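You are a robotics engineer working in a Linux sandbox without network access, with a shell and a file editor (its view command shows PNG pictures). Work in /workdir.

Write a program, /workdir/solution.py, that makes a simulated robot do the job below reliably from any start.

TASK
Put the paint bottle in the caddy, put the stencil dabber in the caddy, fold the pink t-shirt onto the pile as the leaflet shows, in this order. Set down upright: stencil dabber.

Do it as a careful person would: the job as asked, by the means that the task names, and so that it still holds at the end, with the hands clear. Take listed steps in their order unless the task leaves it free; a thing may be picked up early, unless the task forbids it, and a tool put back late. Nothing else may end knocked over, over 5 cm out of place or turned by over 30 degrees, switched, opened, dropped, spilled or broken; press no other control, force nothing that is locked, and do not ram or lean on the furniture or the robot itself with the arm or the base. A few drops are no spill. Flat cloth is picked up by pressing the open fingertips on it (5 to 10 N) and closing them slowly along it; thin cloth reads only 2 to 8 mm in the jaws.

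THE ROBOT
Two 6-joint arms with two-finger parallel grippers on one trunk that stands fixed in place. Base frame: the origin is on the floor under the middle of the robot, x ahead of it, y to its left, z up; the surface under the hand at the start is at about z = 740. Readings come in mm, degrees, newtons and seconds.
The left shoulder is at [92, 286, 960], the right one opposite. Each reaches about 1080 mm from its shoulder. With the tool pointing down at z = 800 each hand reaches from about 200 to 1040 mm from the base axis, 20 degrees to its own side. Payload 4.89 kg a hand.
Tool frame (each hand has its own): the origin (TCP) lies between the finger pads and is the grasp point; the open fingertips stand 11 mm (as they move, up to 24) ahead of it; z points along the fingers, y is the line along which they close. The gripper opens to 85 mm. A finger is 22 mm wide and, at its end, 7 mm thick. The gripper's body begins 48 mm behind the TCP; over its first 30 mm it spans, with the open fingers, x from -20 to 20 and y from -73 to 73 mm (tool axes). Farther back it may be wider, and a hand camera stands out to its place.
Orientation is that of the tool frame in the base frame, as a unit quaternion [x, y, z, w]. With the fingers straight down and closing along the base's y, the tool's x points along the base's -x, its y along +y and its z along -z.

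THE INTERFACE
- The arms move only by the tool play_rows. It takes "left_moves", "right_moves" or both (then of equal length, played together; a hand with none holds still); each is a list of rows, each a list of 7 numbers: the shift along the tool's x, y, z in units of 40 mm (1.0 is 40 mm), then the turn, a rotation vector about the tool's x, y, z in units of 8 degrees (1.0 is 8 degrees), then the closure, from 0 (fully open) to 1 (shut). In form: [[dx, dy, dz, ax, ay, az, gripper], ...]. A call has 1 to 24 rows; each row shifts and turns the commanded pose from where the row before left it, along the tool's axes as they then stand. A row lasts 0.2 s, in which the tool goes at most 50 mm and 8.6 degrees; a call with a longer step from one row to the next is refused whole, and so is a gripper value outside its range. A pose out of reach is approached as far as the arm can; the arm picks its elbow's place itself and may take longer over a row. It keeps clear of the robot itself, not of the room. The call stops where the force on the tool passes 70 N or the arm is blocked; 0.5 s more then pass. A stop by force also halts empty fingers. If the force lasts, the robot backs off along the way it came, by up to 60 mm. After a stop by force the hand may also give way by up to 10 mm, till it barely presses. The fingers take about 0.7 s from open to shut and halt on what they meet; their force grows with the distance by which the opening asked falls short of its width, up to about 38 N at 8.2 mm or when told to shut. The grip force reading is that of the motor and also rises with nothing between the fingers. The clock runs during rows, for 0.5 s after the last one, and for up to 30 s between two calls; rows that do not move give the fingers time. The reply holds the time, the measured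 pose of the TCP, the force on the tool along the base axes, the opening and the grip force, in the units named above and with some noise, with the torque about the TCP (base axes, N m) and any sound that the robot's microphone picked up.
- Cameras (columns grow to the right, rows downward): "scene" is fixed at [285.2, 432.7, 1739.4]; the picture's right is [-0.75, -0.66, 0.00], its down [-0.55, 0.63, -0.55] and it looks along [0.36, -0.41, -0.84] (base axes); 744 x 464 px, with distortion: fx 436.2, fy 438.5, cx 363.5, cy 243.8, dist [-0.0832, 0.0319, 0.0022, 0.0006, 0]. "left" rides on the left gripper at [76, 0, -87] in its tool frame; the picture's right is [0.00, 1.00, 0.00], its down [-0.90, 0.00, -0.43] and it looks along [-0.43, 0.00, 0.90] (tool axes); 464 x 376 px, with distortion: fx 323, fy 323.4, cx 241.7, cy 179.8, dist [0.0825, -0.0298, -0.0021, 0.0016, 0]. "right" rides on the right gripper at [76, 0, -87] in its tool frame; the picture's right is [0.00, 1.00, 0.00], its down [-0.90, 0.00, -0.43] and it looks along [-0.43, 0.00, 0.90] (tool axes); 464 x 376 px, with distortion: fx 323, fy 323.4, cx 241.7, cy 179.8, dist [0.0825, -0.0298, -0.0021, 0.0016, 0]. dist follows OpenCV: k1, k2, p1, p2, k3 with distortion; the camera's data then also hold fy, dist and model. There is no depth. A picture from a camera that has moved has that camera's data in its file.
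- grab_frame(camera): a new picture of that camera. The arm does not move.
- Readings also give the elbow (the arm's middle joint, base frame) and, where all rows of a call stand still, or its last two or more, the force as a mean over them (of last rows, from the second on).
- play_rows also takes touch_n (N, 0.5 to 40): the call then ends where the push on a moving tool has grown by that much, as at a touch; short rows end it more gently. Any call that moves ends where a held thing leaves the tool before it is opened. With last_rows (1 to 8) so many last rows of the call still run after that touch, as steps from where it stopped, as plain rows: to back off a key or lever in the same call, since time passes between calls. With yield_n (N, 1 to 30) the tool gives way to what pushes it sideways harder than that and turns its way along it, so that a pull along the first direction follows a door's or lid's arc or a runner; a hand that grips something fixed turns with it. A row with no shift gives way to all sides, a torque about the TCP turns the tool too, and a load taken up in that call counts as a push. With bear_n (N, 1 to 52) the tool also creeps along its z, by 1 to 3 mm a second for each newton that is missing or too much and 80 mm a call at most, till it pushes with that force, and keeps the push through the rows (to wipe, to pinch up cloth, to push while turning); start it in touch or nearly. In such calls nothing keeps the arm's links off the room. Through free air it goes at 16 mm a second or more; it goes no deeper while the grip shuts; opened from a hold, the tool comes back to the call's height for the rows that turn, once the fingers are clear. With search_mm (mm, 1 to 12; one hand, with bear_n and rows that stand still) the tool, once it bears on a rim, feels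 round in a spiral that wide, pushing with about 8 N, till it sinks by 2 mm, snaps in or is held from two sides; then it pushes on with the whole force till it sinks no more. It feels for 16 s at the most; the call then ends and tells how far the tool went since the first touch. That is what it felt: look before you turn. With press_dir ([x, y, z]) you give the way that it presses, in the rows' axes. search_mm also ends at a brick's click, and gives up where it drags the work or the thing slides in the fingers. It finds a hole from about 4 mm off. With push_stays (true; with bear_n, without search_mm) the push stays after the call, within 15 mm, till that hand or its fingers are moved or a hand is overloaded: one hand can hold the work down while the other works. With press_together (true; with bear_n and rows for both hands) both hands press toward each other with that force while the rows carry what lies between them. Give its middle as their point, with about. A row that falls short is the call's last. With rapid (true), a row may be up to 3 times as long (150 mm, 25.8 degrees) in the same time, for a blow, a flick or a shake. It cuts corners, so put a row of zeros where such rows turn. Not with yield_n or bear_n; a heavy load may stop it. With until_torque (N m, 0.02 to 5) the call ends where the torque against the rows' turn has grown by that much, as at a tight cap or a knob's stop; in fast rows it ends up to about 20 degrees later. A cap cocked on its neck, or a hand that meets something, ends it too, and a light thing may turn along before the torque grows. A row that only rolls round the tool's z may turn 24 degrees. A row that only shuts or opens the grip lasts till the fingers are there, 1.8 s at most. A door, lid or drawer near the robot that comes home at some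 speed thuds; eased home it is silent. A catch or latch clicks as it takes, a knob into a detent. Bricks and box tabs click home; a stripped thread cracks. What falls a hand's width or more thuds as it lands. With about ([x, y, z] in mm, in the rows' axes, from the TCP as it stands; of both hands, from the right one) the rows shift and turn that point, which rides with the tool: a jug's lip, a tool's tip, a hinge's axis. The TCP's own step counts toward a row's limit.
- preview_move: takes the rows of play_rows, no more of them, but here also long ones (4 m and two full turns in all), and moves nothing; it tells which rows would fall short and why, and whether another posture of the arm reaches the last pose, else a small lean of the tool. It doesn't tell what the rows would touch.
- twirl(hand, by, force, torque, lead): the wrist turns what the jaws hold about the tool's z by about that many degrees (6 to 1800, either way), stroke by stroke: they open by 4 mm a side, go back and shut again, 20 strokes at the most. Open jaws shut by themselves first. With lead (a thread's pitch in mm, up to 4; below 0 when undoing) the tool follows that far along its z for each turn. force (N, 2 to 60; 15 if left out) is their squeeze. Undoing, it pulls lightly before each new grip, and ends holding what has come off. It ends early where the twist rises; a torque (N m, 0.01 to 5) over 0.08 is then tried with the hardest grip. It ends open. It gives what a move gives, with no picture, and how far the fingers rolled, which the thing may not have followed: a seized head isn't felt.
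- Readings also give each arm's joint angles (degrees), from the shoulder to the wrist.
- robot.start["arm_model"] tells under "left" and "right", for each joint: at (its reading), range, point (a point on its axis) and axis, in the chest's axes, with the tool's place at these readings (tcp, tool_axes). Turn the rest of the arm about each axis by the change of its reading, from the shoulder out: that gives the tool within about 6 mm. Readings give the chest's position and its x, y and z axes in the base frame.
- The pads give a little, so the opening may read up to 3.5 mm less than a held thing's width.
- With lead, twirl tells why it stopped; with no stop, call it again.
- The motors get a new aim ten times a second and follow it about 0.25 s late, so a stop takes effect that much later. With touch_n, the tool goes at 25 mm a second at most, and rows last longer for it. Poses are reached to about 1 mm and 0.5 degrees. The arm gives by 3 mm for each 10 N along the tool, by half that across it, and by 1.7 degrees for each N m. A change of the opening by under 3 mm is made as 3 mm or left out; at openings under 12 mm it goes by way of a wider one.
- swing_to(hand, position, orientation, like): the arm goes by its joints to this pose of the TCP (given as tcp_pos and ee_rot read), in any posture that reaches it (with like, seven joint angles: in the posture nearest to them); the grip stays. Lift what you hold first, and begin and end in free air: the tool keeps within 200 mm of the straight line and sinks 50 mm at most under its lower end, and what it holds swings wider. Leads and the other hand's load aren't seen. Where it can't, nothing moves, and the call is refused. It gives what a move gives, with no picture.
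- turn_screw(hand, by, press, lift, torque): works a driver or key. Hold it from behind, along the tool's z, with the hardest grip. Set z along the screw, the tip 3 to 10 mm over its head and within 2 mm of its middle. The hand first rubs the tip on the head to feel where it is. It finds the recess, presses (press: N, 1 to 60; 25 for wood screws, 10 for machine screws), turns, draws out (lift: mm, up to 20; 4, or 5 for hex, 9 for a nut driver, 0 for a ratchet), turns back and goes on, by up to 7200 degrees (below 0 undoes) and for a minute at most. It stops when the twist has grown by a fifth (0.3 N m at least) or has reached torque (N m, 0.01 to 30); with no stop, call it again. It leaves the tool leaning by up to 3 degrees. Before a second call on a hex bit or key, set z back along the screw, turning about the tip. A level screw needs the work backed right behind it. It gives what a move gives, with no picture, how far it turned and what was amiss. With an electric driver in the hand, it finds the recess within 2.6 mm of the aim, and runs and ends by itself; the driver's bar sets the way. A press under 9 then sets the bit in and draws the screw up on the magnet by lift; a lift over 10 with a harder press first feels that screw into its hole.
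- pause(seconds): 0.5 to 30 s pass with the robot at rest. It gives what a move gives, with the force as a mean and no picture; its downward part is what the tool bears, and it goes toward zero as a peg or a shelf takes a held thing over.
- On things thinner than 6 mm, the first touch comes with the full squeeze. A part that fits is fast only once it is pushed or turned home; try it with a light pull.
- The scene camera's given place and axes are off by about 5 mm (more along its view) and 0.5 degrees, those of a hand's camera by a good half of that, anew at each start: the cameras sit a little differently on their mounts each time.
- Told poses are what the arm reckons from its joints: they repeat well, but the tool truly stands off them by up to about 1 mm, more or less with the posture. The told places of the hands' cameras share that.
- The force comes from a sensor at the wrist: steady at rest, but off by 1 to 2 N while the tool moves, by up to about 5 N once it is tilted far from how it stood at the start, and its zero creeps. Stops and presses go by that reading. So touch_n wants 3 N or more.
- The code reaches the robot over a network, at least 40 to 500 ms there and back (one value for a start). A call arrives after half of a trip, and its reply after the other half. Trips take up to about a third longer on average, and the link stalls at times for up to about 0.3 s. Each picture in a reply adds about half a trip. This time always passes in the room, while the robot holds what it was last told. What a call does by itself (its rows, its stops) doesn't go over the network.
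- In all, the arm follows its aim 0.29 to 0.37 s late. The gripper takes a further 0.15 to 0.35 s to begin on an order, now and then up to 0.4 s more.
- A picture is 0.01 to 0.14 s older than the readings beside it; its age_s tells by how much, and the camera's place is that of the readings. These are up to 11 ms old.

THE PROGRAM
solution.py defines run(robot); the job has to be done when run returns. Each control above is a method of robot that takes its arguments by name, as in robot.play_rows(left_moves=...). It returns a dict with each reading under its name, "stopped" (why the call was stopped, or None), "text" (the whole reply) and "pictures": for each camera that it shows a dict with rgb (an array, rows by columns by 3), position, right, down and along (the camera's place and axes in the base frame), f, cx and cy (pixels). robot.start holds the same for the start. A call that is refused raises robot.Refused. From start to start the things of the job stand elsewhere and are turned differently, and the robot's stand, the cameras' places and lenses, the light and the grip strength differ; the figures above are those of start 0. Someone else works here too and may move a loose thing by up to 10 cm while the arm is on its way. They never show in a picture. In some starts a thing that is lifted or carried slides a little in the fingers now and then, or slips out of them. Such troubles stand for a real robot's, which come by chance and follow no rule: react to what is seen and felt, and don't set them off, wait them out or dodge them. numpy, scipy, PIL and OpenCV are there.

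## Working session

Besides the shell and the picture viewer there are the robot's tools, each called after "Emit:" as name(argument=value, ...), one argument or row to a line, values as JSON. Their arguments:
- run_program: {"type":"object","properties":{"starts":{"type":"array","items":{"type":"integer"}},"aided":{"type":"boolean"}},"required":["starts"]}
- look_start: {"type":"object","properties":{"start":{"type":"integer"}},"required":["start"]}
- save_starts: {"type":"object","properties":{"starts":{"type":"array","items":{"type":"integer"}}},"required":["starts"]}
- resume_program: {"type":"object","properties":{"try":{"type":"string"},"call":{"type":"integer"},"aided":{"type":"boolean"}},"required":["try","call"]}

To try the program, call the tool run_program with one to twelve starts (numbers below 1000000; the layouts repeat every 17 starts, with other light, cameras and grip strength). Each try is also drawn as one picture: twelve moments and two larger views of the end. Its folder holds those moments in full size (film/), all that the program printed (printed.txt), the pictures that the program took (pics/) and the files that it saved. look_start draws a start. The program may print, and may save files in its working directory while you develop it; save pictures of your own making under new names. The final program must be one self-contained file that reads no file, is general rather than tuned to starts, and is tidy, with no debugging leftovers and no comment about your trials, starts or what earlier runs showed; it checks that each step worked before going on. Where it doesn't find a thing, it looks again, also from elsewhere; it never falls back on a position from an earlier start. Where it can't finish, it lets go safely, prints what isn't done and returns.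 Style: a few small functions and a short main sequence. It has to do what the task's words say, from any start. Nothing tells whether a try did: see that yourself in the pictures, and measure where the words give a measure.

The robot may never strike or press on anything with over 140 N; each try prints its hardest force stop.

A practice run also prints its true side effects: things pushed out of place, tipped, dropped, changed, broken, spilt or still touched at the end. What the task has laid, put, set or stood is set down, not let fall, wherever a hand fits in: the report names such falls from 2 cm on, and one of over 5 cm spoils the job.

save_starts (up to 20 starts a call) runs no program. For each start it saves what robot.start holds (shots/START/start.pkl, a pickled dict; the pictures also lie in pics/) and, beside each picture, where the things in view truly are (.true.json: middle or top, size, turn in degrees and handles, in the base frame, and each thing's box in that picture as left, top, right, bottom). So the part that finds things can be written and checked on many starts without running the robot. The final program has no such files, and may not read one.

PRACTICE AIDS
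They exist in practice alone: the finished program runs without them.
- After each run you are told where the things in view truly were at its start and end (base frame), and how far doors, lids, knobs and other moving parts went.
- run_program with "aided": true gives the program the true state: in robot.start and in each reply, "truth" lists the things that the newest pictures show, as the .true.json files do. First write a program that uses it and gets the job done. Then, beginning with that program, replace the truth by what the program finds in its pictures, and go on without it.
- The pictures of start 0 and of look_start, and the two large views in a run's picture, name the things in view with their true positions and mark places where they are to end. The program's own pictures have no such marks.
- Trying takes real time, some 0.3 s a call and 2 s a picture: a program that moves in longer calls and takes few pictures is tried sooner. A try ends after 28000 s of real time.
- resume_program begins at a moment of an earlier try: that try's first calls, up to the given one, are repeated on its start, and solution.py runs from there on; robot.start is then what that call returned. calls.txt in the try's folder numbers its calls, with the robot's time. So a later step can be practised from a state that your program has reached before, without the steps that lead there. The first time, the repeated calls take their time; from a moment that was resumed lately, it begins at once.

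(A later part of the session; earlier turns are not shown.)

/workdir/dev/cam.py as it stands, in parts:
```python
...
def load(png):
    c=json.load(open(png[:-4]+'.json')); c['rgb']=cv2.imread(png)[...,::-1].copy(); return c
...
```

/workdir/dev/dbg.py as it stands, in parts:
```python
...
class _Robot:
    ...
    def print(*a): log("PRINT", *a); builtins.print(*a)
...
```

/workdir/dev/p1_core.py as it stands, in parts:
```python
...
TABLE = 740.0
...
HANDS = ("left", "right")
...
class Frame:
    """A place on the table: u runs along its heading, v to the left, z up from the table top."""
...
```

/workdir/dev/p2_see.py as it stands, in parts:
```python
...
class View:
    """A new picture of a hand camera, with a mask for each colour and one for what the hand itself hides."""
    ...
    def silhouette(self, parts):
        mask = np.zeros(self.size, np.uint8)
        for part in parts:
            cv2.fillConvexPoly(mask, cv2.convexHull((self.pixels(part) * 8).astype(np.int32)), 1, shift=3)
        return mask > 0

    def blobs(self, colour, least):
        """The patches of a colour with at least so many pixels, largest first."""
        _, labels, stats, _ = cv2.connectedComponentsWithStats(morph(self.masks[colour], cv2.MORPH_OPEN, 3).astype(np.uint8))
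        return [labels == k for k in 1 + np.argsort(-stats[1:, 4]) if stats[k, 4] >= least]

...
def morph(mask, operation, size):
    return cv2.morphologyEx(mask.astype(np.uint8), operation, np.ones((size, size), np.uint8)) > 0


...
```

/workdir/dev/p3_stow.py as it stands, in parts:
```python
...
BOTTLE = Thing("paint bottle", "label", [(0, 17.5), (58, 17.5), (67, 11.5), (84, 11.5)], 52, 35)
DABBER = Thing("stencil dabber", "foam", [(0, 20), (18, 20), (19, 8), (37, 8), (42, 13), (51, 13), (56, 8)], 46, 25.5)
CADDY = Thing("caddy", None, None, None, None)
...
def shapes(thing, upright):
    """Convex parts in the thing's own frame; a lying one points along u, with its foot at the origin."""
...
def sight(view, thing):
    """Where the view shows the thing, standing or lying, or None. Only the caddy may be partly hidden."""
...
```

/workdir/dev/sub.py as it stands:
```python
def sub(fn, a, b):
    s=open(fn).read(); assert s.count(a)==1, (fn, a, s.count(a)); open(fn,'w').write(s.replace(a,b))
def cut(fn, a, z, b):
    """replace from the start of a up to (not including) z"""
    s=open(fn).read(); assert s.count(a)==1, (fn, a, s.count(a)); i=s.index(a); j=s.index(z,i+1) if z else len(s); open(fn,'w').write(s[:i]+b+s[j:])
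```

Emit:
run_program(
  starts=[347,348,349,352,354,5017,5019,5021,5022,5024,5028,5031],
)

```text
start 347: the program ran to its end; ended at 478 s after 237 calls; force stops 0; side effects: none; picture: runs/061_start347/film.png
truly, at the start (base frame, mm): paint bottle middle [570.0, 210.0, 782.0], turned -40.0 degrees; caddy top [840.0, 239.0, 744.0], turned -105.0 degrees; stencil dabber middle [679.0, 189.0, 768.0], turned -140.0 degrees; pink t-shirt middle [754.0, -140.0, 742.0], its own corners (two of the hem, then the upper outer ends) [[530.0, -316.0, 742.0], [516.0, 17.0, 742.0], [856.0, 116.0, 744.0], [879.0, -387.0, 743.0]], the middle of its top edge [957.0, -131.0, 742.0], 100% lying open; caddy middle [840.0, 239.0, 757.0], turned -105.0 degrees
truly, at the end (base frame, mm): paint bottle middle [869.0, 230.0, 786.0], turned -31.0 degrees; caddy top [840.0, 239.0, 744.0], turned -105.0 degrees; stencil dabber middle [810.0, 247.0, 772.0], turned -172.0 degrees; pink t-shirt middle [736.0, -523.0, 792.0], its own corners (two of the hem, then the upper outer ends) [[839.0, -503.0, 791.0], [842.0, -548.0, 788.0], [759.0, -462.0, 791.0], [768.0, -584.0, 795.0]], the middle of its top edge [849.0, -526.0, 787.0], 27% lying open; folded green t-shirt middle [743.0, -524.0, 771.0], turned -92.0 degrees; folded green t-shirt middle [742.0, -535.0, 750.0], turned -95.0 degrees
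Done.

start 348: the program ran to its end; ended at 439 s after 246 calls; force stops 0; side effects: none; picture: runs/061_start348/film.png
truly, at the start (base frame, mm): paint bottle middle [735.0, 200.0, 782.0], turned -16.0 degrees; caddy top [854.0, 248.0, 744.0], turned -109.0 degrees; stencil dabber middle [746.0, 131.0, 768.0], turned 115.0 degrees; pink t-shirt middle [850.0, -121.0, 742.0], its own corners (two of the hem, then the upper outer ends) [[608.0, -271.0, 742.0], [630.0, 61.0, 742.0], [982.0, 123.0, 743.0], [947.0, -380.0, 743.0]], the middle of its top edge [1052.0, -134.0, 742.0], 100% lying open; caddy middle [854.0, 248.0, 757.0], turned -109.0 degrees
truly, at the end (base frame, mm): paint bottle middle [882.0, 238.0, 786.0], turned -64.0 degrees; caddy top [854.0, 248.0, 744.0], turned -109.0 degrees; stencil dabber middle [825.0, 258.0, 772.0], turned -147.0 degrees; pink t-shirt middle [802.0, -579.0, 793.0], its own corners (two of the hem, then the upper outer ends) [[892.0, -519.0, 790.0], [908.0, -574.0, 793.0], [809.0, -512.0, 791.0], [849.0, -630.0, 795.0]], the middle of its top edge [909.0, -542.0, 787.0], 27% lying open; folded green t-shirt middle [810.0, -580.0, 771.0], turned -72.0 degrees; folded green t-shirt middle [812.0, -584.0, 750.0], turned -75.0 degrees
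Done.

start 349: the program ran to its end; ended at 435 s after 259 calls; force stops 0; side effects: none; picture: runs/061_start349/film.png
truly, at the start (base frame, mm): paint bottle middle [610.0, 96.0, 782.0], turned -133.0 degrees; caddy top [734.0, 216.0, 744.0], turned -60.0 degrees; stencil dabber middle [546.0, 195.0, 768.0], turned -60.0 degrees; pink t-shirt middle [637.0, -120.0, 742.0], its own corners (two of the hem, then the upper outer ends) [[408.0, -290.0, 742.0], [403.0, 43.0, 742.0], [748.0, 134.0, 742.0], [755.0, -371.0, 743.0]], the middle of its top edge [840.0, -117.0, 742.0], 100% lying open; caddy middle [734.0, 216.0, 757.0], turned -60.0 degrees
truly, at the end (base frame, mm): paint bottle middle [759.0, 235.0, 786.0], turned -178.0 degrees; caddy top [734.0, 216.0, 744.0], turned -60.0 degrees; stencil dabber middle [706.0, 205.0, 772.0], turned -53.0 degrees; pink t-shirt middle [631.0, -522.0, 792.0], its own corners (two of the hem, then the upper outer ends) [[745.0, -518.0, 786.0], [725.0, -574.0, 789.0], [673.0, -469.0, 792.0], [645.0, -591.0, 796.0]], the middle of its top edge [742.0, -548.0, 783.0], 27% lying open; folded green t-shirt middle [640.0, -522.0, 771.0], turned -100.0 degrees; folded green t-shirt middle [637.0, -535.0, 750.0], turned -103.0 degrees
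Done.

start 352: the program ran to its end; ended at 32 s after 21 calls; force stops 0; side effects: none; picture: runs/061_start352/film.png
truly, at the start (base frame, mm): paint bottle middle [727.0, 120.0, 782.0], turned 29.0 degrees; caddy top [929.0, 136.0, 744.0], turned -121.0 degrees; stencil dabber middle [638.0, 185.0, 768.0], turned 38.0 degrees; pink t-shirt middle [807.0, -239.0, 742.0], its own corners (two of the hem, then the upper outer ends) [[565.0, -390.0, 742.0], [587.0, -57.0, 742.0], [938.0, 6.0, 743.0], [905.0, -498.0, 743.0]], the middle of its top edge [1009.0, -252.0, 742.0], 100% lying open
truly, at the end (base frame, mm): paint bottle middle [727.0, 120.0, 782.0], turned 29.0 degrees; stencil dabber middle [638.0, 185.0, 768.0], turned 38.0 degrees; pink t-shirt middle [807.0, -239.0, 742.0], its own corners (two of the hem, then the upper outer ends) [[565.0, -390.0, 742.0], [587.0, -57.0, 742.0], [938.0, 6.0, 743.0], [905.0, -498.0, 743.0]], the middle of its top edge [1009.0, -252.0, 742.0], 100% lying open
Not done: put the paint bottle in the caddy; put the stencil dabber in the caddy; fold the pink t-shirt onto the pile (the caddy was not found).

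start 354: the program ran to its end; ended at 575 s after 266 calls; force stops 0; side effects: none; picture: runs/061_start354/film.png
truly, at the start (base frame, mm): paint bottle middle [590.0, 193.0, 782.0], turned 23.0 degrees; caddy top [786.0, 160.0, 744.0], turned -80.0 degrees; stencil dabber middle [590.0, 97.0, 768.0], turned -157.0 degrees; pink t-shirt middle [775.0, -248.0, 742.0], its own corners (two of the hem, then the upper outer ends) [[544.0, -416.0, 742.0], [543.0, -83.0, 742.0], [889.0, 5.0, 743.0], [891.0, -500.0, 743.0]], the middle of its top edge [978.0, -247.0, 742.0], 100% lying open; caddy middle [786.0, 160.0, 757.0], turned -80.0 degrees
truly, at the end (base frame, mm): paint bottle middle [816.0, 161.0, 786.0], turned 95.0 degrees; caddy top [786.0, 160.0, 744.0], turned -80.0 degrees; stencil dabber middle [754.0, 152.0, 772.0], turned -138.0 degrees; pink t-shirt middle [741.0, -680.0, 792.0], its own corners (two of the hem, then the upper outer ends) [[853.0, -651.0, 788.0], [846.0, -706.0, 791.0], [766.0, -618.0, 791.0], [771.0, -742.0, 796.0]], the middle of its top edge [854.0, -680.0, 788.0], 26% lying open
Done.

start 5017: the program ran to its end; ended at 445 s after 248 calls; force stops 0; side effects: none; picture: runs/061_start5017/film.png
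truly, at the start (base frame, mm): paint bottle middle [561.0, 17.0, 782.0], turned -84.0 degrees; caddy top [627.0, 177.0, 744.0], turned 94.0 degrees; stencil dabber middle [796.0, 16.0, 768.0], turned -172.0 degrees; pink t-shirt middle [775.0, -293.0, 742.0], its own corners (two of the hem, then the upper outer ends) [[551.0, -469.0, 742.0], [537.0, -137.0, 742.0], [879.0, -36.0, 743.0], [901.0, -540.0, 743.0]], the middle of its top edge [978.0, -284.0, 742.0], 100% lying open; caddy middle [627.0, 177.0, 757.0], turned 94.0 degrees
truly, at the end (base frame, mm): paint bottle middle [598.0, 174.0, 786.0], turned -70.0 degrees; caddy top [627.0, 177.0, 744.0], turned 94.0 degrees; stencil dabber middle [658.0, 181.0, 772.0], turned -164.0 degrees; pink t-shirt middle [682.0, -670.0, 792.0], its own corners (two of the hem, then the upper outer ends) [[774.0, -613.0, 789.0], [789.0, -666.0, 789.0], [690.0, -611.0, 790.0], [728.0, -725.0, 795.0]], the middle of its top edge [793.0, -644.0, 786.0], 27% lying open; folded green t-shirt middle [692.0, -671.0, 771.0], turned -77.0 degrees; folded green t-shirt middle [694.0, -673.0, 750.0], turned -80.0 degrees; caddy middle [627.0, 177.0, 757.0], turned 94.0 degrees
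Done.

start 5019: the program ran to its end; ended at 417 s after 250 calls; force stops 0; side effects: none; picture: runs/061_start5019/film.png
truly, at the start (base frame, mm): paint bottle middle [767.0, 329.0, 782.0], turned -85.0 degrees; caddy top [941.0, 263.0, 744.0], turned -100.0 degrees; stencil dabber middle [645.0, 145.0, 768.0], turned 91.0 degrees; pink t-shirt middle [810.0, -83.0, 742.0], its own corners (two of the hem, then the upper outer ends) [[573.0, -242.0, 742.0], [585.0, 91.0, 742.0], [934.0, 165.0, 743.0], [916.0, -339.0, 743.0]], the middle of its top edge [1013.0, -90.0, 742.0], 100% lying open
truly, at the end (base frame, mm): paint bottle middle [970.0, 260.0, 786.0], turned -88.0 degrees; caddy top [941.0, 263.0, 744.0], turned -100.0 degrees; stencil dabber middle [909.0, 272.0, 772.0], turned 106.0 degrees; pink t-shirt middle [795.0, -533.0, 793.0], its own corners (two of the hem, then the upper outer ends) [[911.0, -504.0, 793.0], [892.0, -581.0, 789.0], [826.0, -477.0, 791.0], [802.0, -595.0, 795.0]], the middle of its top edge [907.0, -557.0, 786.0], 27% lying open; folded green t-shirt middle [804.0, -537.0, 771.0], turned -104.0 degrees; folded green t-shirt middle [800.0, -547.0, 750.0], turned -106.0 degrees
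Done.

start 5021: the program ran to its end; ended at 467 s after 261 calls; force stops 0; side effects: none; picture: runs/061_start5021/film.png
truly, at the start (base frame, mm): paint bottle middle [443.0, 307.0, 782.0], turned 64.0 degrees; caddy top [613.0, 185.0, 744.0], turned -20.0 degrees; stencil dabber middle [474.0, 200.0, 768.0], turned 9.0 degrees; pink t-shirt middle [704.0, -145.0, 742.0], its own corners (two of the hem, then the upper outer ends) [[475.0, -314.0, 742.0], [471.0, 19.0, 742.0], [816.0, 109.0, 743.0], [822.0, -396.0, 743.0]], the middle of its top edge [907.0, -143.0, 742.0], 100% lying open; caddy middle [613.0, 185.0, 757.0], turned -20.0 degrees
truly, at the end (base frame, mm): paint bottle middle [622.0, 215.0, 786.0], turned 60.0 degrees; caddy top [613.0, 185.0, 744.0], turned -20.0 degrees; stencil dabber middle [600.0, 158.0, 772.0], turned 2.0 degrees; pink t-shirt middle [665.0, -566.0, 792.0], its own corners (two of the hem, then the upper outer ends) [[779.0, -525.0, 786.0], [774.0, -588.0, 788.0], [688.0, -506.0, 793.0], [690.0, -622.0, 794.0]], the middle of its top edge [776.0, -555.0, 785.0], 27% lying open; folded green t-shirt middle [674.0, -560.0, 771.0], turned -84.0 degrees; folded green t-shirt middle [676.0, -565.0, 750.0], turned -86.0 degrees; caddy middle [613.0, 185.0, 757.0], turned -20.0 degrees
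Done.

start 5022: the program ran to its end; ended at 460 s after 246 calls; force stops 0; side effects: none; picture: runs/061_start5022/film.png
truly, at the start (base frame, mm): paint bottle middle [570.0, 210.0, 782.0], turned -40.0 degrees; caddy top [840.0, 239.0, 744.0], turned -105.0 degrees; stencil dabber middle [679.0, 189.0, 768.0], turned -140.0 degrees; pink t-shirt middle [754.0, -140.0, 742.0], its own corners (two of the hem, then the upper outer ends) [[530.0, -316.0, 742.0], [516.0, 17.0, 742.0], [856.0, 116.0, 744.0], [879.0, -387.0, 743.0]], the middle of its top edge [957.0, -131.0, 742.0], 100% lying open; caddy middle [840.0, 239.0, 757.0], turned -105.0 degrees
truly, at the end (base frame, mm): paint bottle middle [870.0, 234.0, 786.0], turned -30.0 degrees; caddy top [840.0, 239.0, 744.0], turned -105.0 degrees; stencil dabber middle [808.0, 251.0, 772.0], turned -169.0 degrees; pink t-shirt middle [737.0, -526.0, 793.0], its own corners (two of the hem, then the upper outer ends) [[849.0, -500.0, 786.0], [841.0, -555.0, 790.0], [766.0, -471.0, 793.0], [757.0, -590.0, 795.0]], the middle of its top edge [849.0, -532.0, 786.0], 27% lying open
Done.

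start 5024: the program ran to its end; ended at 446 s after 302 calls; force stops 0; side effects: none; picture: runs/061_start5024/film.png
truly, at the start (base frame, mm): paint bottle middle [610.0, 96.0, 782.0], turned -133.0 degrees; caddy top [734.0, 216.0, 744.0], turned -60.0 degrees; stencil dabber middle [546.0, 195.0, 768.0], turned -60.0 degrees; pink t-shirt middle [637.0, -120.0, 742.0], its own corners (two of the hem, then the upper outer ends) [[408.0, -290.0, 742.0], [403.0, 43.0, 742.0], [748.0, 134.0, 742.0], [755.0, -371.0, 743.0]], the middle of its top edge [840.0, -117.0, 742.0], 100% lying open; folded green t-shirt middle [640.0, -522.0, 771.0], turned -100.0 degrees; caddy middle [734.0, 216.0, 757.0], turned -60.0 degrees; folded green t-shirt middle [637.0, -535.0, 750.0], turned -103.0 degrees; leaflet middle [1045.0, -121.0, 873.0], turned -80.0 degrees
truly, at the end (base frame, mm): paint bottle middle [759.0, 233.0, 786.0], turned -178.0 degrees; caddy top [734.0, 216.0, 744.0], turned -60.0 degrees; stencil dabber middle [705.0, 202.0, 772.0], turned -55.0 degrees; pink t-shirt middle [632.0, -522.0, 792.0], its own corners (two of the hem, then the upper outer ends) [[740.0, -510.0, 788.0], [729.0, -563.0, 789.0], [676.0, -470.0, 791.0], [652.0, -581.0, 794.0]], the middle of its top edge [742.0, -545.0, 784.0], 27% lying open; folded green t-shirt middle [640.0, -522.0, 771.0], turned -100.0 degrees; folded green t-shirt middle [637.0, -535.0, 750.0], turned -103.0 degrees
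Done.

start 5028: the program ran to its end; ended at 493 s after 271 calls; force stops 0; side effects: none; picture: runs/061_start5028/film.png
truly, at the start (base frame, mm): paint bottle middle [736.0, 265.0, 782.0], turned 92.0 degrees; caddy top [638.0, 82.0, 744.0], turned -101.0 degrees; stencil dabber middle [507.0, 74.0, 768.0], turned 70.0 degrees; pink t-shirt middle [740.0, -184.0, 742.0], its own corners (two of the hem, then the upper outer ends) [[501.0, -339.0, 742.0], [517.0, -7.0, 742.0], [867.0, 62.0, 743.0], [842.0, -442.0, 743.0]], the middle of its top edge [943.0, -194.0, 742.0], 100% lying open; caddy middle [638.0, 82.0, 757.0], turned -101.0 degrees
truly, at the end (base frame, mm): paint bottle middle [668.0, 75.0, 786.0], turned 75.0 degrees; caddy top [638.0, 82.0, 744.0], turned -101.0 degrees; stencil dabber middle [605.0, 89.0, 772.0], turned 50.0 degrees; pink t-shirt middle [739.0, -563.0, 792.0], its own corners (two of the hem, then the upper outer ends) [[844.0, -532.0, 787.0], [838.0, -593.0, 791.0], [760.0, -506.0, 793.0], [773.0, -627.0, 796.0]], the middle of its top edge [851.0, -565.0, 784.0], 27% lying open; folded green t-shirt middle [747.0, -562.0, 771.0], turned -86.0 degrees
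Done.

start 5031: the program ran to its end; ended at 456 s after 260 calls; force stops 0; side effects: none; picture: runs/061_start5031/film.png
truly, at the start (base frame, mm): paint bottle middle [738.0, 209.0, 782.0], turned 51.0 degrees; caddy top [880.0, 299.0, 744.0], turned -43.0 degrees; stencil dabber middle [617.0, 258.0, 768.0], turned -5.0 degrees; pink t-shirt middle [840.0, -117.0, 742.0], its own corners (two of the hem, then the upper outer ends) [[613.0, -289.0, 742.0], [605.0, 44.0, 742.0], [949.0, 138.0, 743.0], [961.0, -367.0, 743.0]], the middle of its top edge [1043.0, -112.0, 742.0], 100% lying open; caddy middle [880.0, 299.0, 757.0], turned -43.0 degrees
truly, at the end (base frame, mm): paint bottle middle [899.0, 323.0, 786.0], turned 1.0 degrees; caddy top [880.0, 299.0, 744.0], turned -43.0 degrees; stencil dabber middle [857.0, 279.0, 772.0], turned -19.0 degrees; pink t-shirt middle [809.0, -549.0, 792.0], its own corners (two of the hem, then the upper outer ends) [[912.0, -503.0, 787.0], [919.0, -561.0, 789.0], [822.0, -500.0, 794.0], [841.0, -606.0, 795.0]], the middle of its top edge [921.0, -534.0, 786.0], 27% lying open; folded green t-shirt middle [817.0, -545.0, 771.0], turned -80.0 degrees; folded green t-shirt middle [819.0, -547.0, 750.0], turned -83.0 degrees
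Done.
```

```bash
cd /workdir; dev/F 061
```

```text
347 L7 size 228x185 yaw 0 edges off [-2, 3, 6, 3] Done.
348 L8 size 225x182 yaw 1 edges off [-1, 6, 5, 4] Done.
349 L9 size 225x181 yaw -3 edges off [-4, -3, 4, 2] Done.Traceback (most recent call last):
  File "/workdir/dev/F", line 16, in <module>
    v=View(FR(fs[-1]),'right'); g=outline([View(FR(fs[-2]),'right')],'green',PILE_TOP-8); p=outline([v],'pink',PILE_TOP+16)
                                                   ~~^^^^
IndexError: list index out of range
```

View /tmp/m.png

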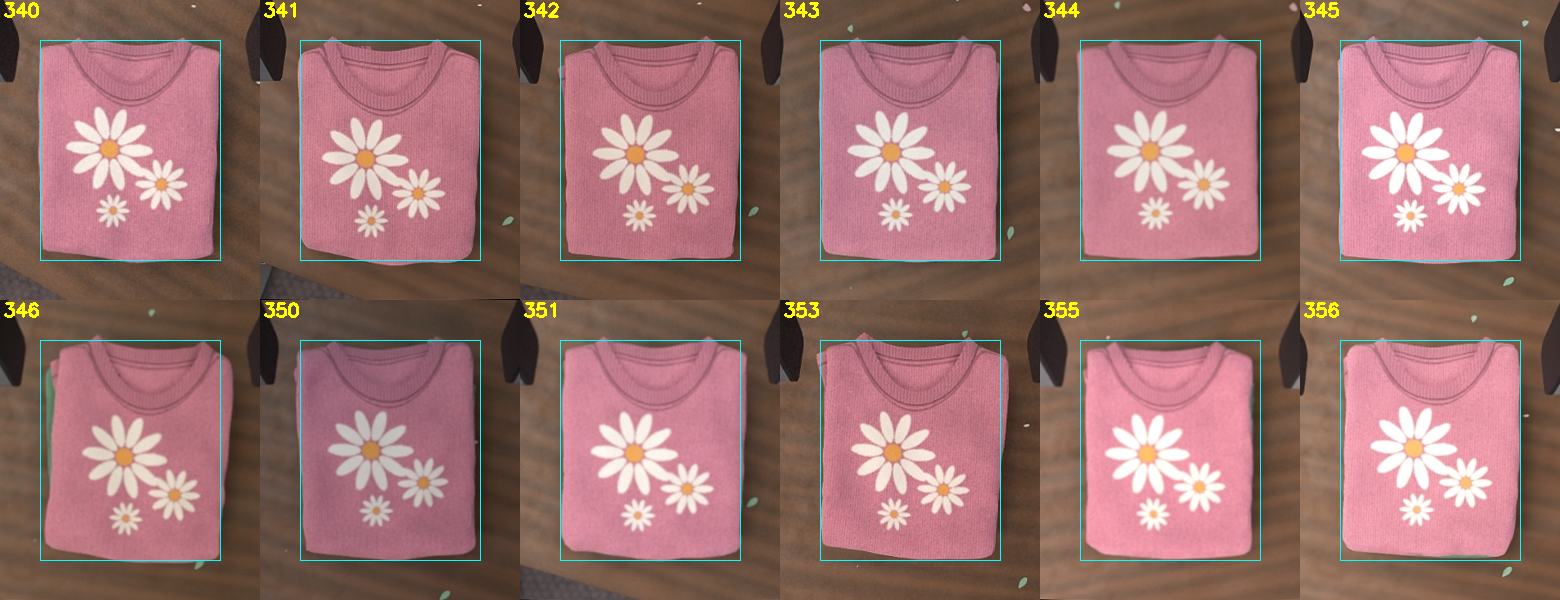

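```bash
cd /workdir; sed -i "s|    v=View(FR(fs\[-1\]),'right'); g=|    if len(fs)<3: print(s,open(d+'/printed.txt').read().strip()); continue\n    v=View(FR(fs[-1]),'right'); g=|" dev/F; dev/F 061; ls runs/061_start352/pics | grep png; python3 - <<'E'
import cv2,numpy as np,glob
A=[cv2.imread(f) for f in sorted(glob.glob('runs/061_start352/pics/*_left.png'))][1:]
A=[cv2.resize(a,None,fx=0.7,fy=0.7,interpolation=cv2.INTER_AREA) for a in A]
while len(A)%5: A.append(A[0]*0)
cv2.imwrite('/tmp/n.png',np.vstack([np.hstack(A[k:k+5]) for k in range(0,len(A),5)]))
E
```

```text
347 L7 size 228x185 yaw 0 edges off [-2, 3, 6, 3] Done.
348 L8 size 225x182 yaw 1 edges off [-1, 6, 5, 4] Done.
349 L9 size 225x181 yaw -3 edges off [-4, -3, 4, 2] Done.
352 Not done: put the paint bottle in the caddy; put the stencil dabber in the caddy; fold the pink t-shirt onto the pile (the caddy was not found).
354 L14 size 225x182 yaw -2 edges off [-4, 0, 5, 0] Done.
5017 L2 size 221x179 yaw 1 edges off [-4, 3, 5, 5] Done.
5019 L4 size 228x178 yaw 1 edges off [-2, 3, 5, 1] Done.
5021 L6 size 222x180 yaw -2 edges off [-4, -7, 5, -1] Done.
5022 L7 size 227x189 yaw -1 edges off [-1, -6, 6, 0] Done.
5024 L9 size 226x185 yaw -0 edges off [-4, -3, 1, -2] Done.
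5028 L13 size 220x184 yaw -3 edges off [-3, -5, 5, 1] Done.
5031 L16 size 221x179 yaw -2 edges off [-1, -3, 3, 0] Done.
000_left.png
000_right.png
000_scene.png
003_left.png
006_left.png
008_left.png
011_left.png
013_left.png
016_left.png
018_left.png
021_left.png
023_left.png
026_left.png
```

View /tmp/m.png

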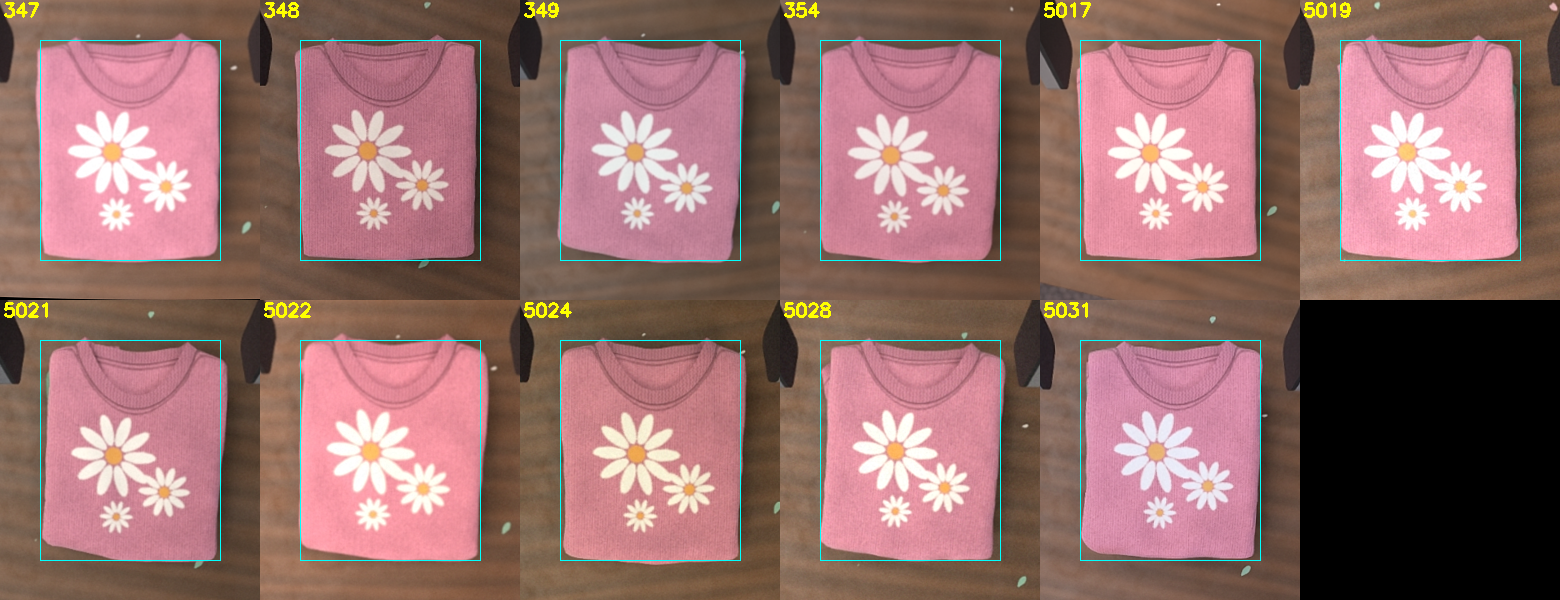

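View /tmp/n.png

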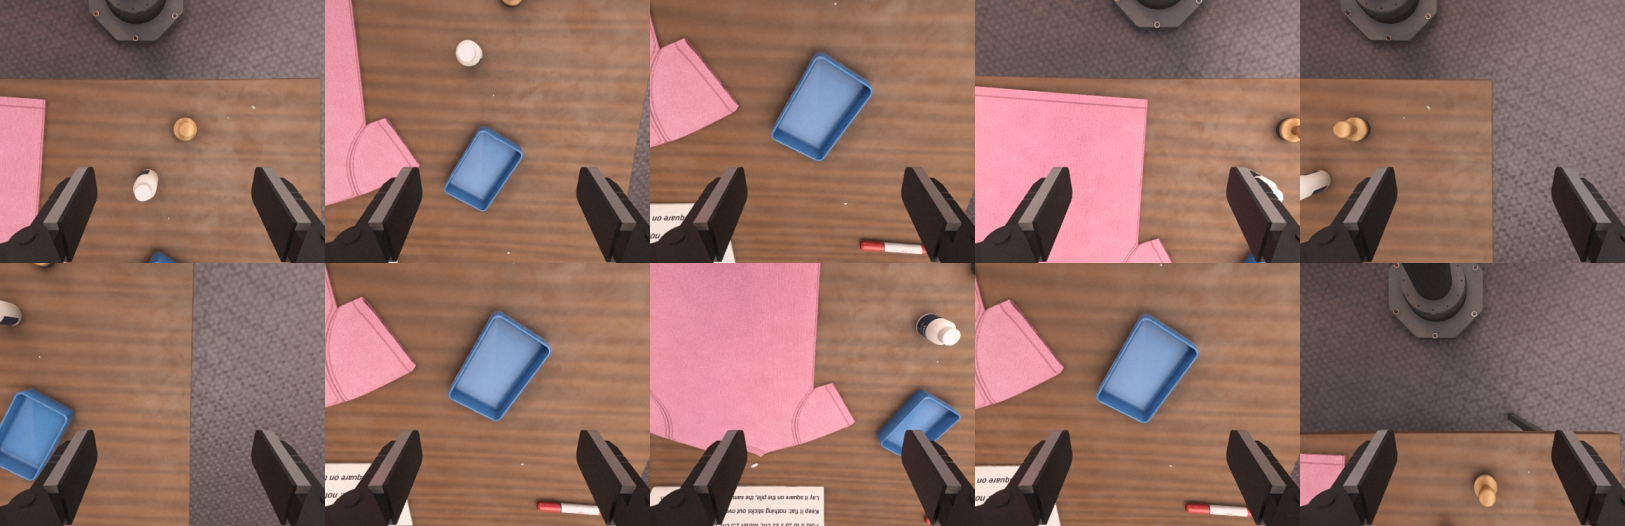

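```bash
cd /workdir; cat > dev/off.py <<'E'
import sys,glob,json,numpy as np,cv2
exec("".join(open('/workdir/dev/'+n).read() for n in ('p1_core.py','p2_see.py','p3_stow.py','p4_fold.py')))
class FR:
    def __init__(s,f,fn=None):
        s.p=json.load(open(f[:-3]+'json')); s.p['rgb']=cv2.imread(f)[...,::-1].copy(); s.robot=s; s.load={h:[] for h in HANDS}; s.trim={h:np.zeros(6) for h in HANDS}
        if fn: s.p['rgb']=fn(s.p['rgb'])
        r,d,a=(np.array(s.p[k]) for k in ('right','down','along')); A=np.array([-0.9025*d-0.4305*a,r,-0.4305*d+0.9025*a]).T; s.P=(np.array(s.p['position'])-A@[76,0,-87],A)
    def grab_frame(s,camera): return {"pictures":{camera:s.p}}
    def pose(s,h): return s.P
    def gap(s,h): return 85
def tint(rgb):
    r,g,b=np.moveaxis(np.log(cv2.GaussianBlur(rgb.astype(np.float32),(0,0),0.8)+1),-1,0); return np.dstack([r-g,b-g,g])
E
cd dev; python3 - <<'E'
from off import *
f='/workdir/runs/061_start352/pics/008_left.png'; R=FR(f); v=View(R,'left'); T=tint(R.p['rgb'])
for n,(y,x) in dict(floor=(150,245),floor2=(110,250),wall=(210,235),rim=(150,200),wood=(100,400),pink=(130,50)).items(): print(n,T[y,x].round(2),R.p['rgb'][y,x])
print(v.masks['caddy'].sum(), sight(v,CADDY))
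cv2.imwrite('/tmp/m.png',np.hstack([R.p['rgb'][...,::-1],np.dstack([v.masks['caddy'],v.masks['foam'],v.masks['pink']]).astype(np.uint8)*255]))
E
```

```text
floor [-0.17  0.22  5.11] [139 165 205]
floor2 [-0.19  0.24  5.01] [124 149 190]
wall [-0.38  0.34  4.62] [ 70 102 143]
rim [-0.35  0.29  4.81] [ 74 110 151]
wood [ 0.3  -0.23  4.84] [171 127 100]
pink [0.44 0.09 5.02] [235 150 164]
7162 None
```

View /tmp/m.png

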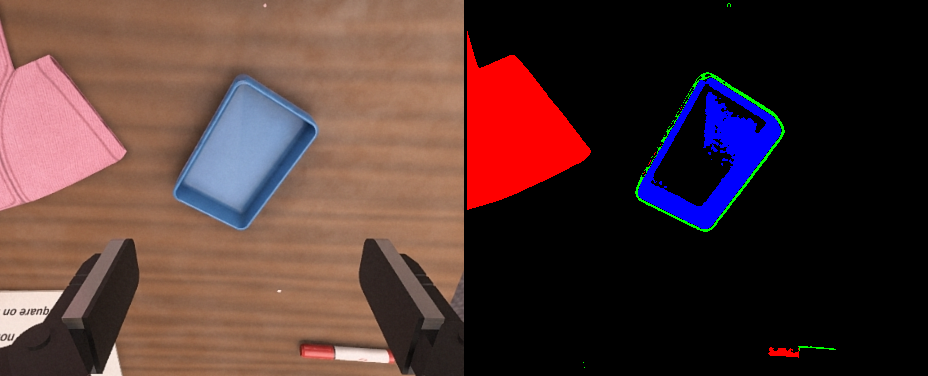

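Emit:
save_starts(
  starts=[1001,1003,1005,1009,1012,1016,1018,1020,1022,1026,1029,1033,1035,1037,1039,1043,1046,1050,1052,1054],
)

```text
shots/1001: start.pkl, pics/000_scene.true.json, pics/000_right.true.json, pics/000_left.true.json
shots/1003: start.pkl, pics/000_scene.true.json, pics/000_right.true.json, pics/000_left.true.json
shots/1005: start.pkl, pics/000_scene.true.json, pics/000_right.true.json, pics/000_left.true.json
shots/1009: start.pkl, pics/000_scene.true.json, pics/000_right.true.json, pics/000_left.true.json
shots/1012: start.pkl, pics/000_scene.true.json, pics/000_right.true.json, pics/000_left.true.json
shots/1016: start.pkl, pics/000_scene.true.json, pics/000_right.true.json, pics/000_left.true.json
shots/1018: start.pkl, pics/000_scene.true.json, pics/000_right.true.json, pics/000_left.true.json
shots/1020: start.pkl, pics/000_scene.true.json, pics/000_right.true.json, pics/000_left.true.json
shots/1022: start.pkl, pics/000_scene.true.json, pics/000_right.true.json, pics/000_left.true.json
shots/1026: start.pkl, pics/000_scene.true.json, pics/000_right.true.json, pics/000_left.true.json
shots/1029: start.pkl, pics/000_scene.true.json, pics/000_right.true.json, pics/000_left.true.json
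shots/1033: start.pkl, pics/000_scene.true.json, pics/000_right.true.json, pics/000_left.true.json
shots/1035: start.pkl, pics/000_scene.true.json, pics/000_right.true.json, pics/000_left.true.json
shots/1037: start.pkl, pics/000_scene.true.json, pics/000_right.true.json, pics/000_left.true.json
shots/1039: start.pkl, pics/000_scene.true.json, pics/000_right.true.json, pics/000_left.true.json
shots/1043: start.pkl, pics/000_scene.true.json, pics/000_right.true.json, pics/000_left.true.json
shots/1046: start.pkl, pics/000_scene.true.json, pics/000_right.true.json, pics/000_left.true.json
shots/1050: start.pkl, pics/000_scene.true.json, pics/000_right.true.json, pics/000_left.true.json
shots/1052: start.pkl, pics/000_scene.true.json, pics/000_right.true.json, pics/000_left.true.json
shots/1054: start.pkl, pics/000_scene.true.json, pics/000_right.true.json, pics/000_left.true.json
```

```bash
cd /workdir; ls shots | tr '\n' ' '; ls shots/1001 shots/1001/pics; cat shots/1001/pics/000_left.true.json | head -c 900
```

```text
0 1 10 1001 1003 1005 1009 1012 1016 1018 1020 1022 1026 1029 103 1033 1035 1037 1039 1043 1046 1050 1052 1054 11 12 120 13 137 14 15 154 16 171 18 188 2 205 3 35 4 5 52 6 69 7 8 86 9 shots/1001:
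pics
start.pkl

shots/1001/pics:
000_left.json
000_left.png
000_left.true.json
000_right.json
000_right.png
000_right.true.json
000_scene.json
000_scene.png
000_scene.true.json
{"time_s": 0.0, "things": [{"name": "paint bottle", "centre": [683.0, 88.0, 782.0], "size": [35.0, 35.0, 84.0], "yaw": 102.0, "tilt": 0, "foot_top_z": [740.0, 824.0], "box": [72, 200, 128, 265]}, {"name": "caddy", "top": [881.0, 116.0, 744.0], "size": [80.0, 130.0], "yaw": -57.0}, {"name": "stencil dabber", "centre": [548.0, 73.0, 768.0], "size": [40.0, 40.0, 56.0], "yaw": 51.0, "tilt": 0, "foot_top_z": [740.0, 796.0], "box": [33, 80, 96, 128]}, {"name": "pink t-shirt", "centre": [776.0, -230.0, 742.0], "corners": [[891.0, -483.0, 743.0], [891.0, 22.0, 743.0], [545.0, -64.0, 742.0], [544.0, -397.0, 742.0]], "top_z": 748.0, "own_corners": [[544.0, -397.0, 742.0], [545.0, -64.0, 742.0], [891.0, 22.0, 743.0], [891.0, -483.0, 743.0]], "lies_open": 1.0, "neck": [979.0, -230.0, 742.0], "box": [-3, 250, 58, 356]}, {"name": "caddy", "centre": [881.0, 116.0, 757.0], "size": [90.0, 140.0, 35.0], "
```

```bash
cd /workdir/dev; cat > t9.py <<'E'
from off import *
import os
from multiprocessing import Pool
def runs():
    d={}
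    for r in ('055','059','060','061'):
        for x in glob.glob(f'/workdir/runs/{r}_start*'): d[int(x.split('start')[-1])]=x
    return d
def layout(s):
    T={}
    for f in glob.glob(f'/workdir/shots/*/pics/*.true.json'):
        if int(f.split('/')[3])%17==s%17:
            for t in json.load(open(f))['things']:
                if 'centre' in t: T[t['name']]=t
    return T
def er(m,k): return morph(m,cv2.MORPH_ERODE,k)
def job(a):
    s,d=a; T=layout(s); P={}
    def add(n,x): P.setdefault(n,[]).append(x)
    for f in sorted(glob.glob(d+'/pics/*_left.png'))[1:7]:
        R=FR(f); v=View(R,'left'); t=tint(R.p['rgb']); c=T['caddy']; F=Frame(c['centre'],c['yaw']+90)
        if v.masks['wood'].sum()>30000: add('woodL',t[v.masks['wood']])
        m=er(v.silhouette([F.origin+shapes(CADDY,True)[0]@F.axes.T]),13)&~morph(v.hidden,cv2.MORPH_DILATE,9)
        if m.sum()>3000 and v.masks['caddy'][m].mean()>0.3 and np.linalg.norm(v.eye[:2]-F.origin[:2])<150: add('caddy',t[m])
        m=er(morph(v.masks['floor'],cv2.MORPH_OPEN,15),9)
        if m.sum()>3000: add('floorL',t[m&(t[...,2]>3.6)&(t[...,2]<5.2)])
    for f in sorted(glob.glob(d+'/pics/*_right.png'))[1:]:
        R=FR(f); v=View(R,'right'); t=tint(R.p['rgb'])
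        if v.masks['wood'].sum()>30000: add('woodR',t[er(morph(v.masks['wood'],cv2.MORPH_CLOSE,7),7)][::5])
        for n in ('pink','green'):
            for b in v.blobs(n,5000)[:1]: add(n,t[er(b,5)][::5])
    return s,{n:np.vstack(x) for n,x in P.items()}
if __name__=='__main__':
    R=dict(Pool(8).map(job,runs().items()))
    for n in ('woodL','woodR','caddy','floorL','pink','green'):
        print(n)
        for name,fn in (('red',lambda t:t[:,0]),('blue',lambda t:t[:,1]),('b-r',lambda t:t[:,1]-t[:,0]),('r+b',lambda t:t[:,1]+t[:,0]),('g',lambda t:t[:,2])):
            A=np.array([np.percentile(fn(P[n]),[1,50,99]) for P in R.values() if n in P])
            print(f"  {name:5} p1 min {A[:,0].min():.2f} | median {A[:,1].min():.2f} {np.median(A[:,1]):.2f} {A[:,1].max():.2f} sd {A[:,1].std():.3f} | p99 max {A[:,2].max():.2f}")
E
python3 t9.py
```

```text
multiprocessing.pool.RemoteTraceback: 
"""
Traceback (most recent call last):
  File "/workdir/dev/t9.py", line 21, in job
    R=FR(f); v=View(R,'left'); t=tint(R.p['rgb']); c=T['caddy']; F=Frame(c['centre'],c['yaw']+90)
                                                     ~^^^^^^^^^
KeyError: 'caddy'
"""

The above exception was the direct cause of the following exception:

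Traceback (most recent call last):
  File "/workdir/dev/t9.py", line 34, in <module>
    R=dict(Pool(8).map(job,runs().items()))
           ~~~~~~~~~~~^^^^^^^^^^^^^^^^^^^^
KeyError: 'caddy'
```

```bash
cd /workdir/dev; python3 - <<'E'
from sub import *
sub("t9.py","    return T\n","""    for f in glob.glob(f'/workdir/runs/0[45][0-9]_start{s%17}/store.pkl')[:1]:
        for p in pickle.load(open(f,'rb'))[:12]:
            for t in p['truth']: T.setdefault(t['name'],t)
    return T
""")
sub("t9.py","import os\n","import os,pickle\n")
E
python3 t9.py 2>&1 | tail -40
```

```text
woodL
  red   p1 min 0.13 | median 0.19 0.25 0.31 sd 0.029 | p99 max 0.39
  blue  p1 min -0.37 | median -0.25 -0.21 -0.15 sd 0.027 | p99 max -0.09
  b-r   p1 min -0.71 | median -0.56 -0.45 -0.37 sd 0.049 | p99 max -0.26
  r+b   p1 min -0.14 | median 0.00 0.05 0.13 sd 0.026 | p99 max 0.18
  g     p1 min 4.20 | median 4.61 4.74 4.98 sd 0.074 | p99 max 5.19
woodR
  red   p1 min 0.13 | median 0.20 0.27 0.36 sd 0.028 | p99 max 0.43
  blue  p1 min -0.42 | median -0.31 -0.23 -0.16 sd 0.030 | p99 max -0.05
  b-r   p1 min -0.82 | median -0.64 -0.49 -0.39 sd 0.051 | p99 max -0.23
  r+b   p1 min -0.11 | median -0.05 0.04 0.10 sd 0.027 | p99 max 0.16
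  g     p1 min 3.72 | median 4.24 4.51 4.77 sd 0.104 | p99 max 5.14
caddy
  red   p1 min -0.80 | median -0.36 -0.27 -0.18 sd 0.039 | p99 max -0.07
  blue  p1 min 0.14 | median 0.22 0.26 0.31 sd 0.025 | p99 max 0.53
  b-r   p1 min 0.21 | median 0.41 0.53 0.65 sd 0.059 | p99 max 1.31
  r+b   p1 min -0.31 | median -0.06 -0.01 0.07 sd 0.029 | p99 max 0.11
  g     p1 min 3.86 | median 4.83 5.01 5.19 sd 0.086 | p99 max 5.35
floorL
  red   p1 min -0.04 | median 0.03 0.10 0.15 sd 0.029 | p99 max 0.22
  blue  p1 min -0.09 | median -0.04 -0.01 0.04 sd 0.023 | p99 max 0.09
  b-r   p1 min -0.23 | median -0.19 -0.11 -0.01 sd 0.046 | p99 max 0.10
  r+b   p1 min -0.05 | median 0.04 0.10 0.18 sd 0.028 | p99 max 0.23
  g     p1 min 3.63 | median 4.40 4.59 4.81 sd 0.098 | p99 max 5.13
pink
  red   p1 min 0.19 | median 0.33 0.43 0.53 sd 0.033 | p99 max 0.59
  blue  p1 min 0.02 | median 0.05 0.12 0.18 sd 0.027 | p99 max 0.21
  b-r   p1 min -0.51 | median -0.46 -0.31 -0.21 sd 0.054 | p99 max -0.08
  r+b   p1 min 0.31 | median 0.45 0.55 0.61 sd 0.028 | p99 max 0.68
  g     p1 min 4.37 | median 4.73 4.95 5.21 sd 0.092 | p99 max 5.35
green
  red   p1 min -0.47 | median -0.43 -0.33 -0.27 sd 0.029 | p99 max -0.23
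  blue  p1 min -0.31 | median -0.29 -0.19 -0.12 sd 0.032 | p99 max -0.10
  b-r   p1 min -0.03 | median 0.00 0.14 0.27 sd 0.050 | p99 max 0.32
  r+b   p1 min -0.68 | median -0.64 -0.53 -0.44 sd 0.034 | p99 max -0.39
  g     p1 min 4.57 | median 4.82 5.04 5.31 sd 0.104 | p99 max 5.44
```

```bash
cd /workdir/dev; cat > t10.py <<'E'
from t9 import *
def rel(R):
    t=tint(R.p['rgb']); red,blue=t[...,0],t[...,1]; wood=(red-blue>0.25)&(red>0.1)&(blue<-0.06)
    return (t-np.median(t[wood],0)) if wood.sum()>3000 else None
def job(a):
    s,d=a; P={}
    def add(n,x):
        if len(x): P.setdefault(n,[]).append(x[np.random.permutation(len(x))[:400]])
    for f in sorted(glob.glob(d+'/pics/*_left.png'))[1:]:
        R=FR(f); v=View(R,'left'); t=rel(R)
        if t is None or v.eye[2]<TABLE+300: continue
        free=~morph(v.hidden,cv2.MORPH_DILATE,9); sil={}
        for th in (BOTTLE,DABBER):
            r=sight(v,th)
            if r and r.upright:
                sil[th.name]=v.silhouette([r.frame.origin+p for p in shapes(th,True)]); m=er(sil[th.name],5)&free
                if th is BOTTLE: add('bottle',t[m&(t[...,2]>0.1)]); add('label',t[m&(t[...,2]<-0.3)])
                else: add('dabber',t[m&(t[...,1]<0.05)]); add('foam',t[m&(t[...,1]>0.1)])
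        blue=morph((t[...,1]>0.33)&(t[...,0]<-0.3),cv2.MORPH_OPEN,7)
        for x in sil.values(): blue&=~morph(x,cv2.MORPH_DILATE,9)
        if len(sil)==2 or not (v.masks[BOTTLE.name]|v.masks[DABBER.name])[morph(blue,cv2.MORPH_DILATE,9)].sum()>200: add('caddy',t[er(blue,3)&free])
        add('floor',t[er(morph(morph(v.masks['floor'],cv2.MORPH_OPEN,15),cv2.MORPH_CLOSE,31),9)&free&(t[...,2]<0.45)&(t[...,2]>-0.9)])
        add('wood',t[er(morph(v.masks['wood'],cv2.MORPH_CLOSE,7),7)&free&~morph(v.masks[DABBER.name],cv2.MORPH_DILATE,15)])
    for f in sorted(glob.glob(d+'/pics/*_right.png'))[1:-1]:
        R=FR(f); v=View(R,'right'); t=rel(R)
        if t is None: continue
        free=~morph(v.hidden,cv2.MORPH_DILATE,9)
        for b in v.blobs('pink',5000)[:1]: add('pink',t[er(morph(b,cv2.MORPH_CLOSE,15),5)&free])
        for b in v.blobs('green',5000)[:1]: add('green',t[er(b,5)&free])
        add('floor',t[er(morph(morph(v.masks['floor'],cv2.MORPH_OPEN,15),cv2.MORPH_CLOSE,31),9)&free&(t[...,2]<0.45)&(t[...,2]>-0.9)])
        add('wood',t[er(morph(v.masks['wood'],cv2.MORPH_CLOSE,7),7)&free])
    return {n:np.vstack(x) for n,x in P.items()}
if __name__=='__main__':
    R=Pool(8).map(job,runs().items()); pickle.dump(R,open('/tmp/tints.pkl','wb'))
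    C=dict(wood=(40,90,150),floor=(130,130,130),pink=(200,120,255),green=(60,200,60),caddy=(255,120,0),bottle=(255,255,255),label=(255,0,160),dabber=(0,220,255),foam=(200,200,0))
    im=np.zeros((640,1400,3),np.uint8)
    def pa(t): return (np.clip(450+t[:,0]*500,0,699).astype(int),np.clip(440-t[:,1]*500,0,639).astype(int))
    def pb(t): return (np.clip(700+220+t[:,1]*500,700,1399).astype(int),np.clip(230-t[:,2]*220,0,639).astype(int))
    for x in np.arange(-0.8,0.9,0.2):
        a=np.array([[x,x,x*2]]); (u,w),(u2,w2)=pa(a),pb(a)
        cv2.line(im,(int(u[0]),0),(int(u[0]),639),(50,50,50)); cv2.line(im,(0,int(w[0])),(699,int(w[0])),(50,50,50)); cv2.line(im,(int(u2[0]),0),(int(u2[0]),639),(50,50,50)); cv2.line(im,(700,int(w2[0])),(1399,int(w2[0])),(50,50,50))
        for p,tx in (((u[0],632),x),((0,w[0]),x),((u2[0],632),x),((702,w2[0]),2*x)): cv2.putText(im,f"{tx:.1f}",(int(p[0]),int(p[1])),0,0.4,(255,255,255))
    for k,(n,c) in enumerate(C.items()):
        t=np.vstack([P[n] for P in R if n in P]); t=t[np.random.permutation(len(t))[:6000]]
        for p in (pa,pb):
            if p is pb and n in ('floor','pink','green'): continue
            u,w=p(t); im[w,u]=c
        cv2.putText(im,n,(610,15+16*k),0,0.5,c)
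        print(n,len(t),*[np.percentile(x,[0.5,50,99.5]).round(2) for x in (t[:,0],t[:,1],t[:,2],t[:,0]+t[:,1],t[:,1]-t[:,0])])
    cv2.imwrite('/tmp/m.png',im)
E
time python3 t10.py 2>&1 | tail -12
```

```text
wood 6000 [-0.08  0.    0.07] [-0.1  -0.    0.09] [-0.37  0.    0.32] [-0.05 -0.    0.04] [-0.16 -0.    0.16]
floor 6000 [-0.27 -0.18  0.26] [0.09 0.21 0.4 ] [-0.8  -0.1   0.45] [-0.05  0.04  0.66] [0.05 0.39 0.53]
pink 6000 [-0.    0.16  0.24] [0.29 0.35 0.39] [-0.17  0.45  0.64] [0.31 0.51 0.61] [0.11 0.19 0.33]
green 6000 [-0.65 -0.61 -0.54] [0.01 0.03 0.07] [0.23 0.61 0.74] [-0.63 -0.57 -0.48] [0.58 0.64 0.71]
caddy 6000 [-0.95 -0.56 -0.44] [0.41 0.49 0.7 ] [-0.77  0.12  0.44] [-0.27 -0.07  0.02] [0.85 1.05 1.64]
bottle 6000 [-0.29 -0.23 -0.15] [0.12 0.18 0.27] [0.24 0.71 0.89] [-0.1  -0.04  0.02] [0.29 0.41 0.55]
label 6000 [-0.56 -0.37 -0.12] [0.17 0.41 0.57] [-1.14 -0.62 -0.3 ] [-0.03  0.04  0.17] [0.31 0.77 1.11]
dabber 6000 [-0.19 -0.    0.1 ] [-0.27 -0.15 -0.04] [-0.27  0.36  0.61] [-0.29 -0.16 -0.08] [-0.36 -0.15  0.1 ]
foam 275 [-0.21 -0.13 -0.06] [0.1  0.13 0.22] [-0.97  0.09  0.36] [-0.04  0.    0.07] [0.17 0.26 0.43]
real	1m12.816s
user	2m17.798s
sys	0m4.097s
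```

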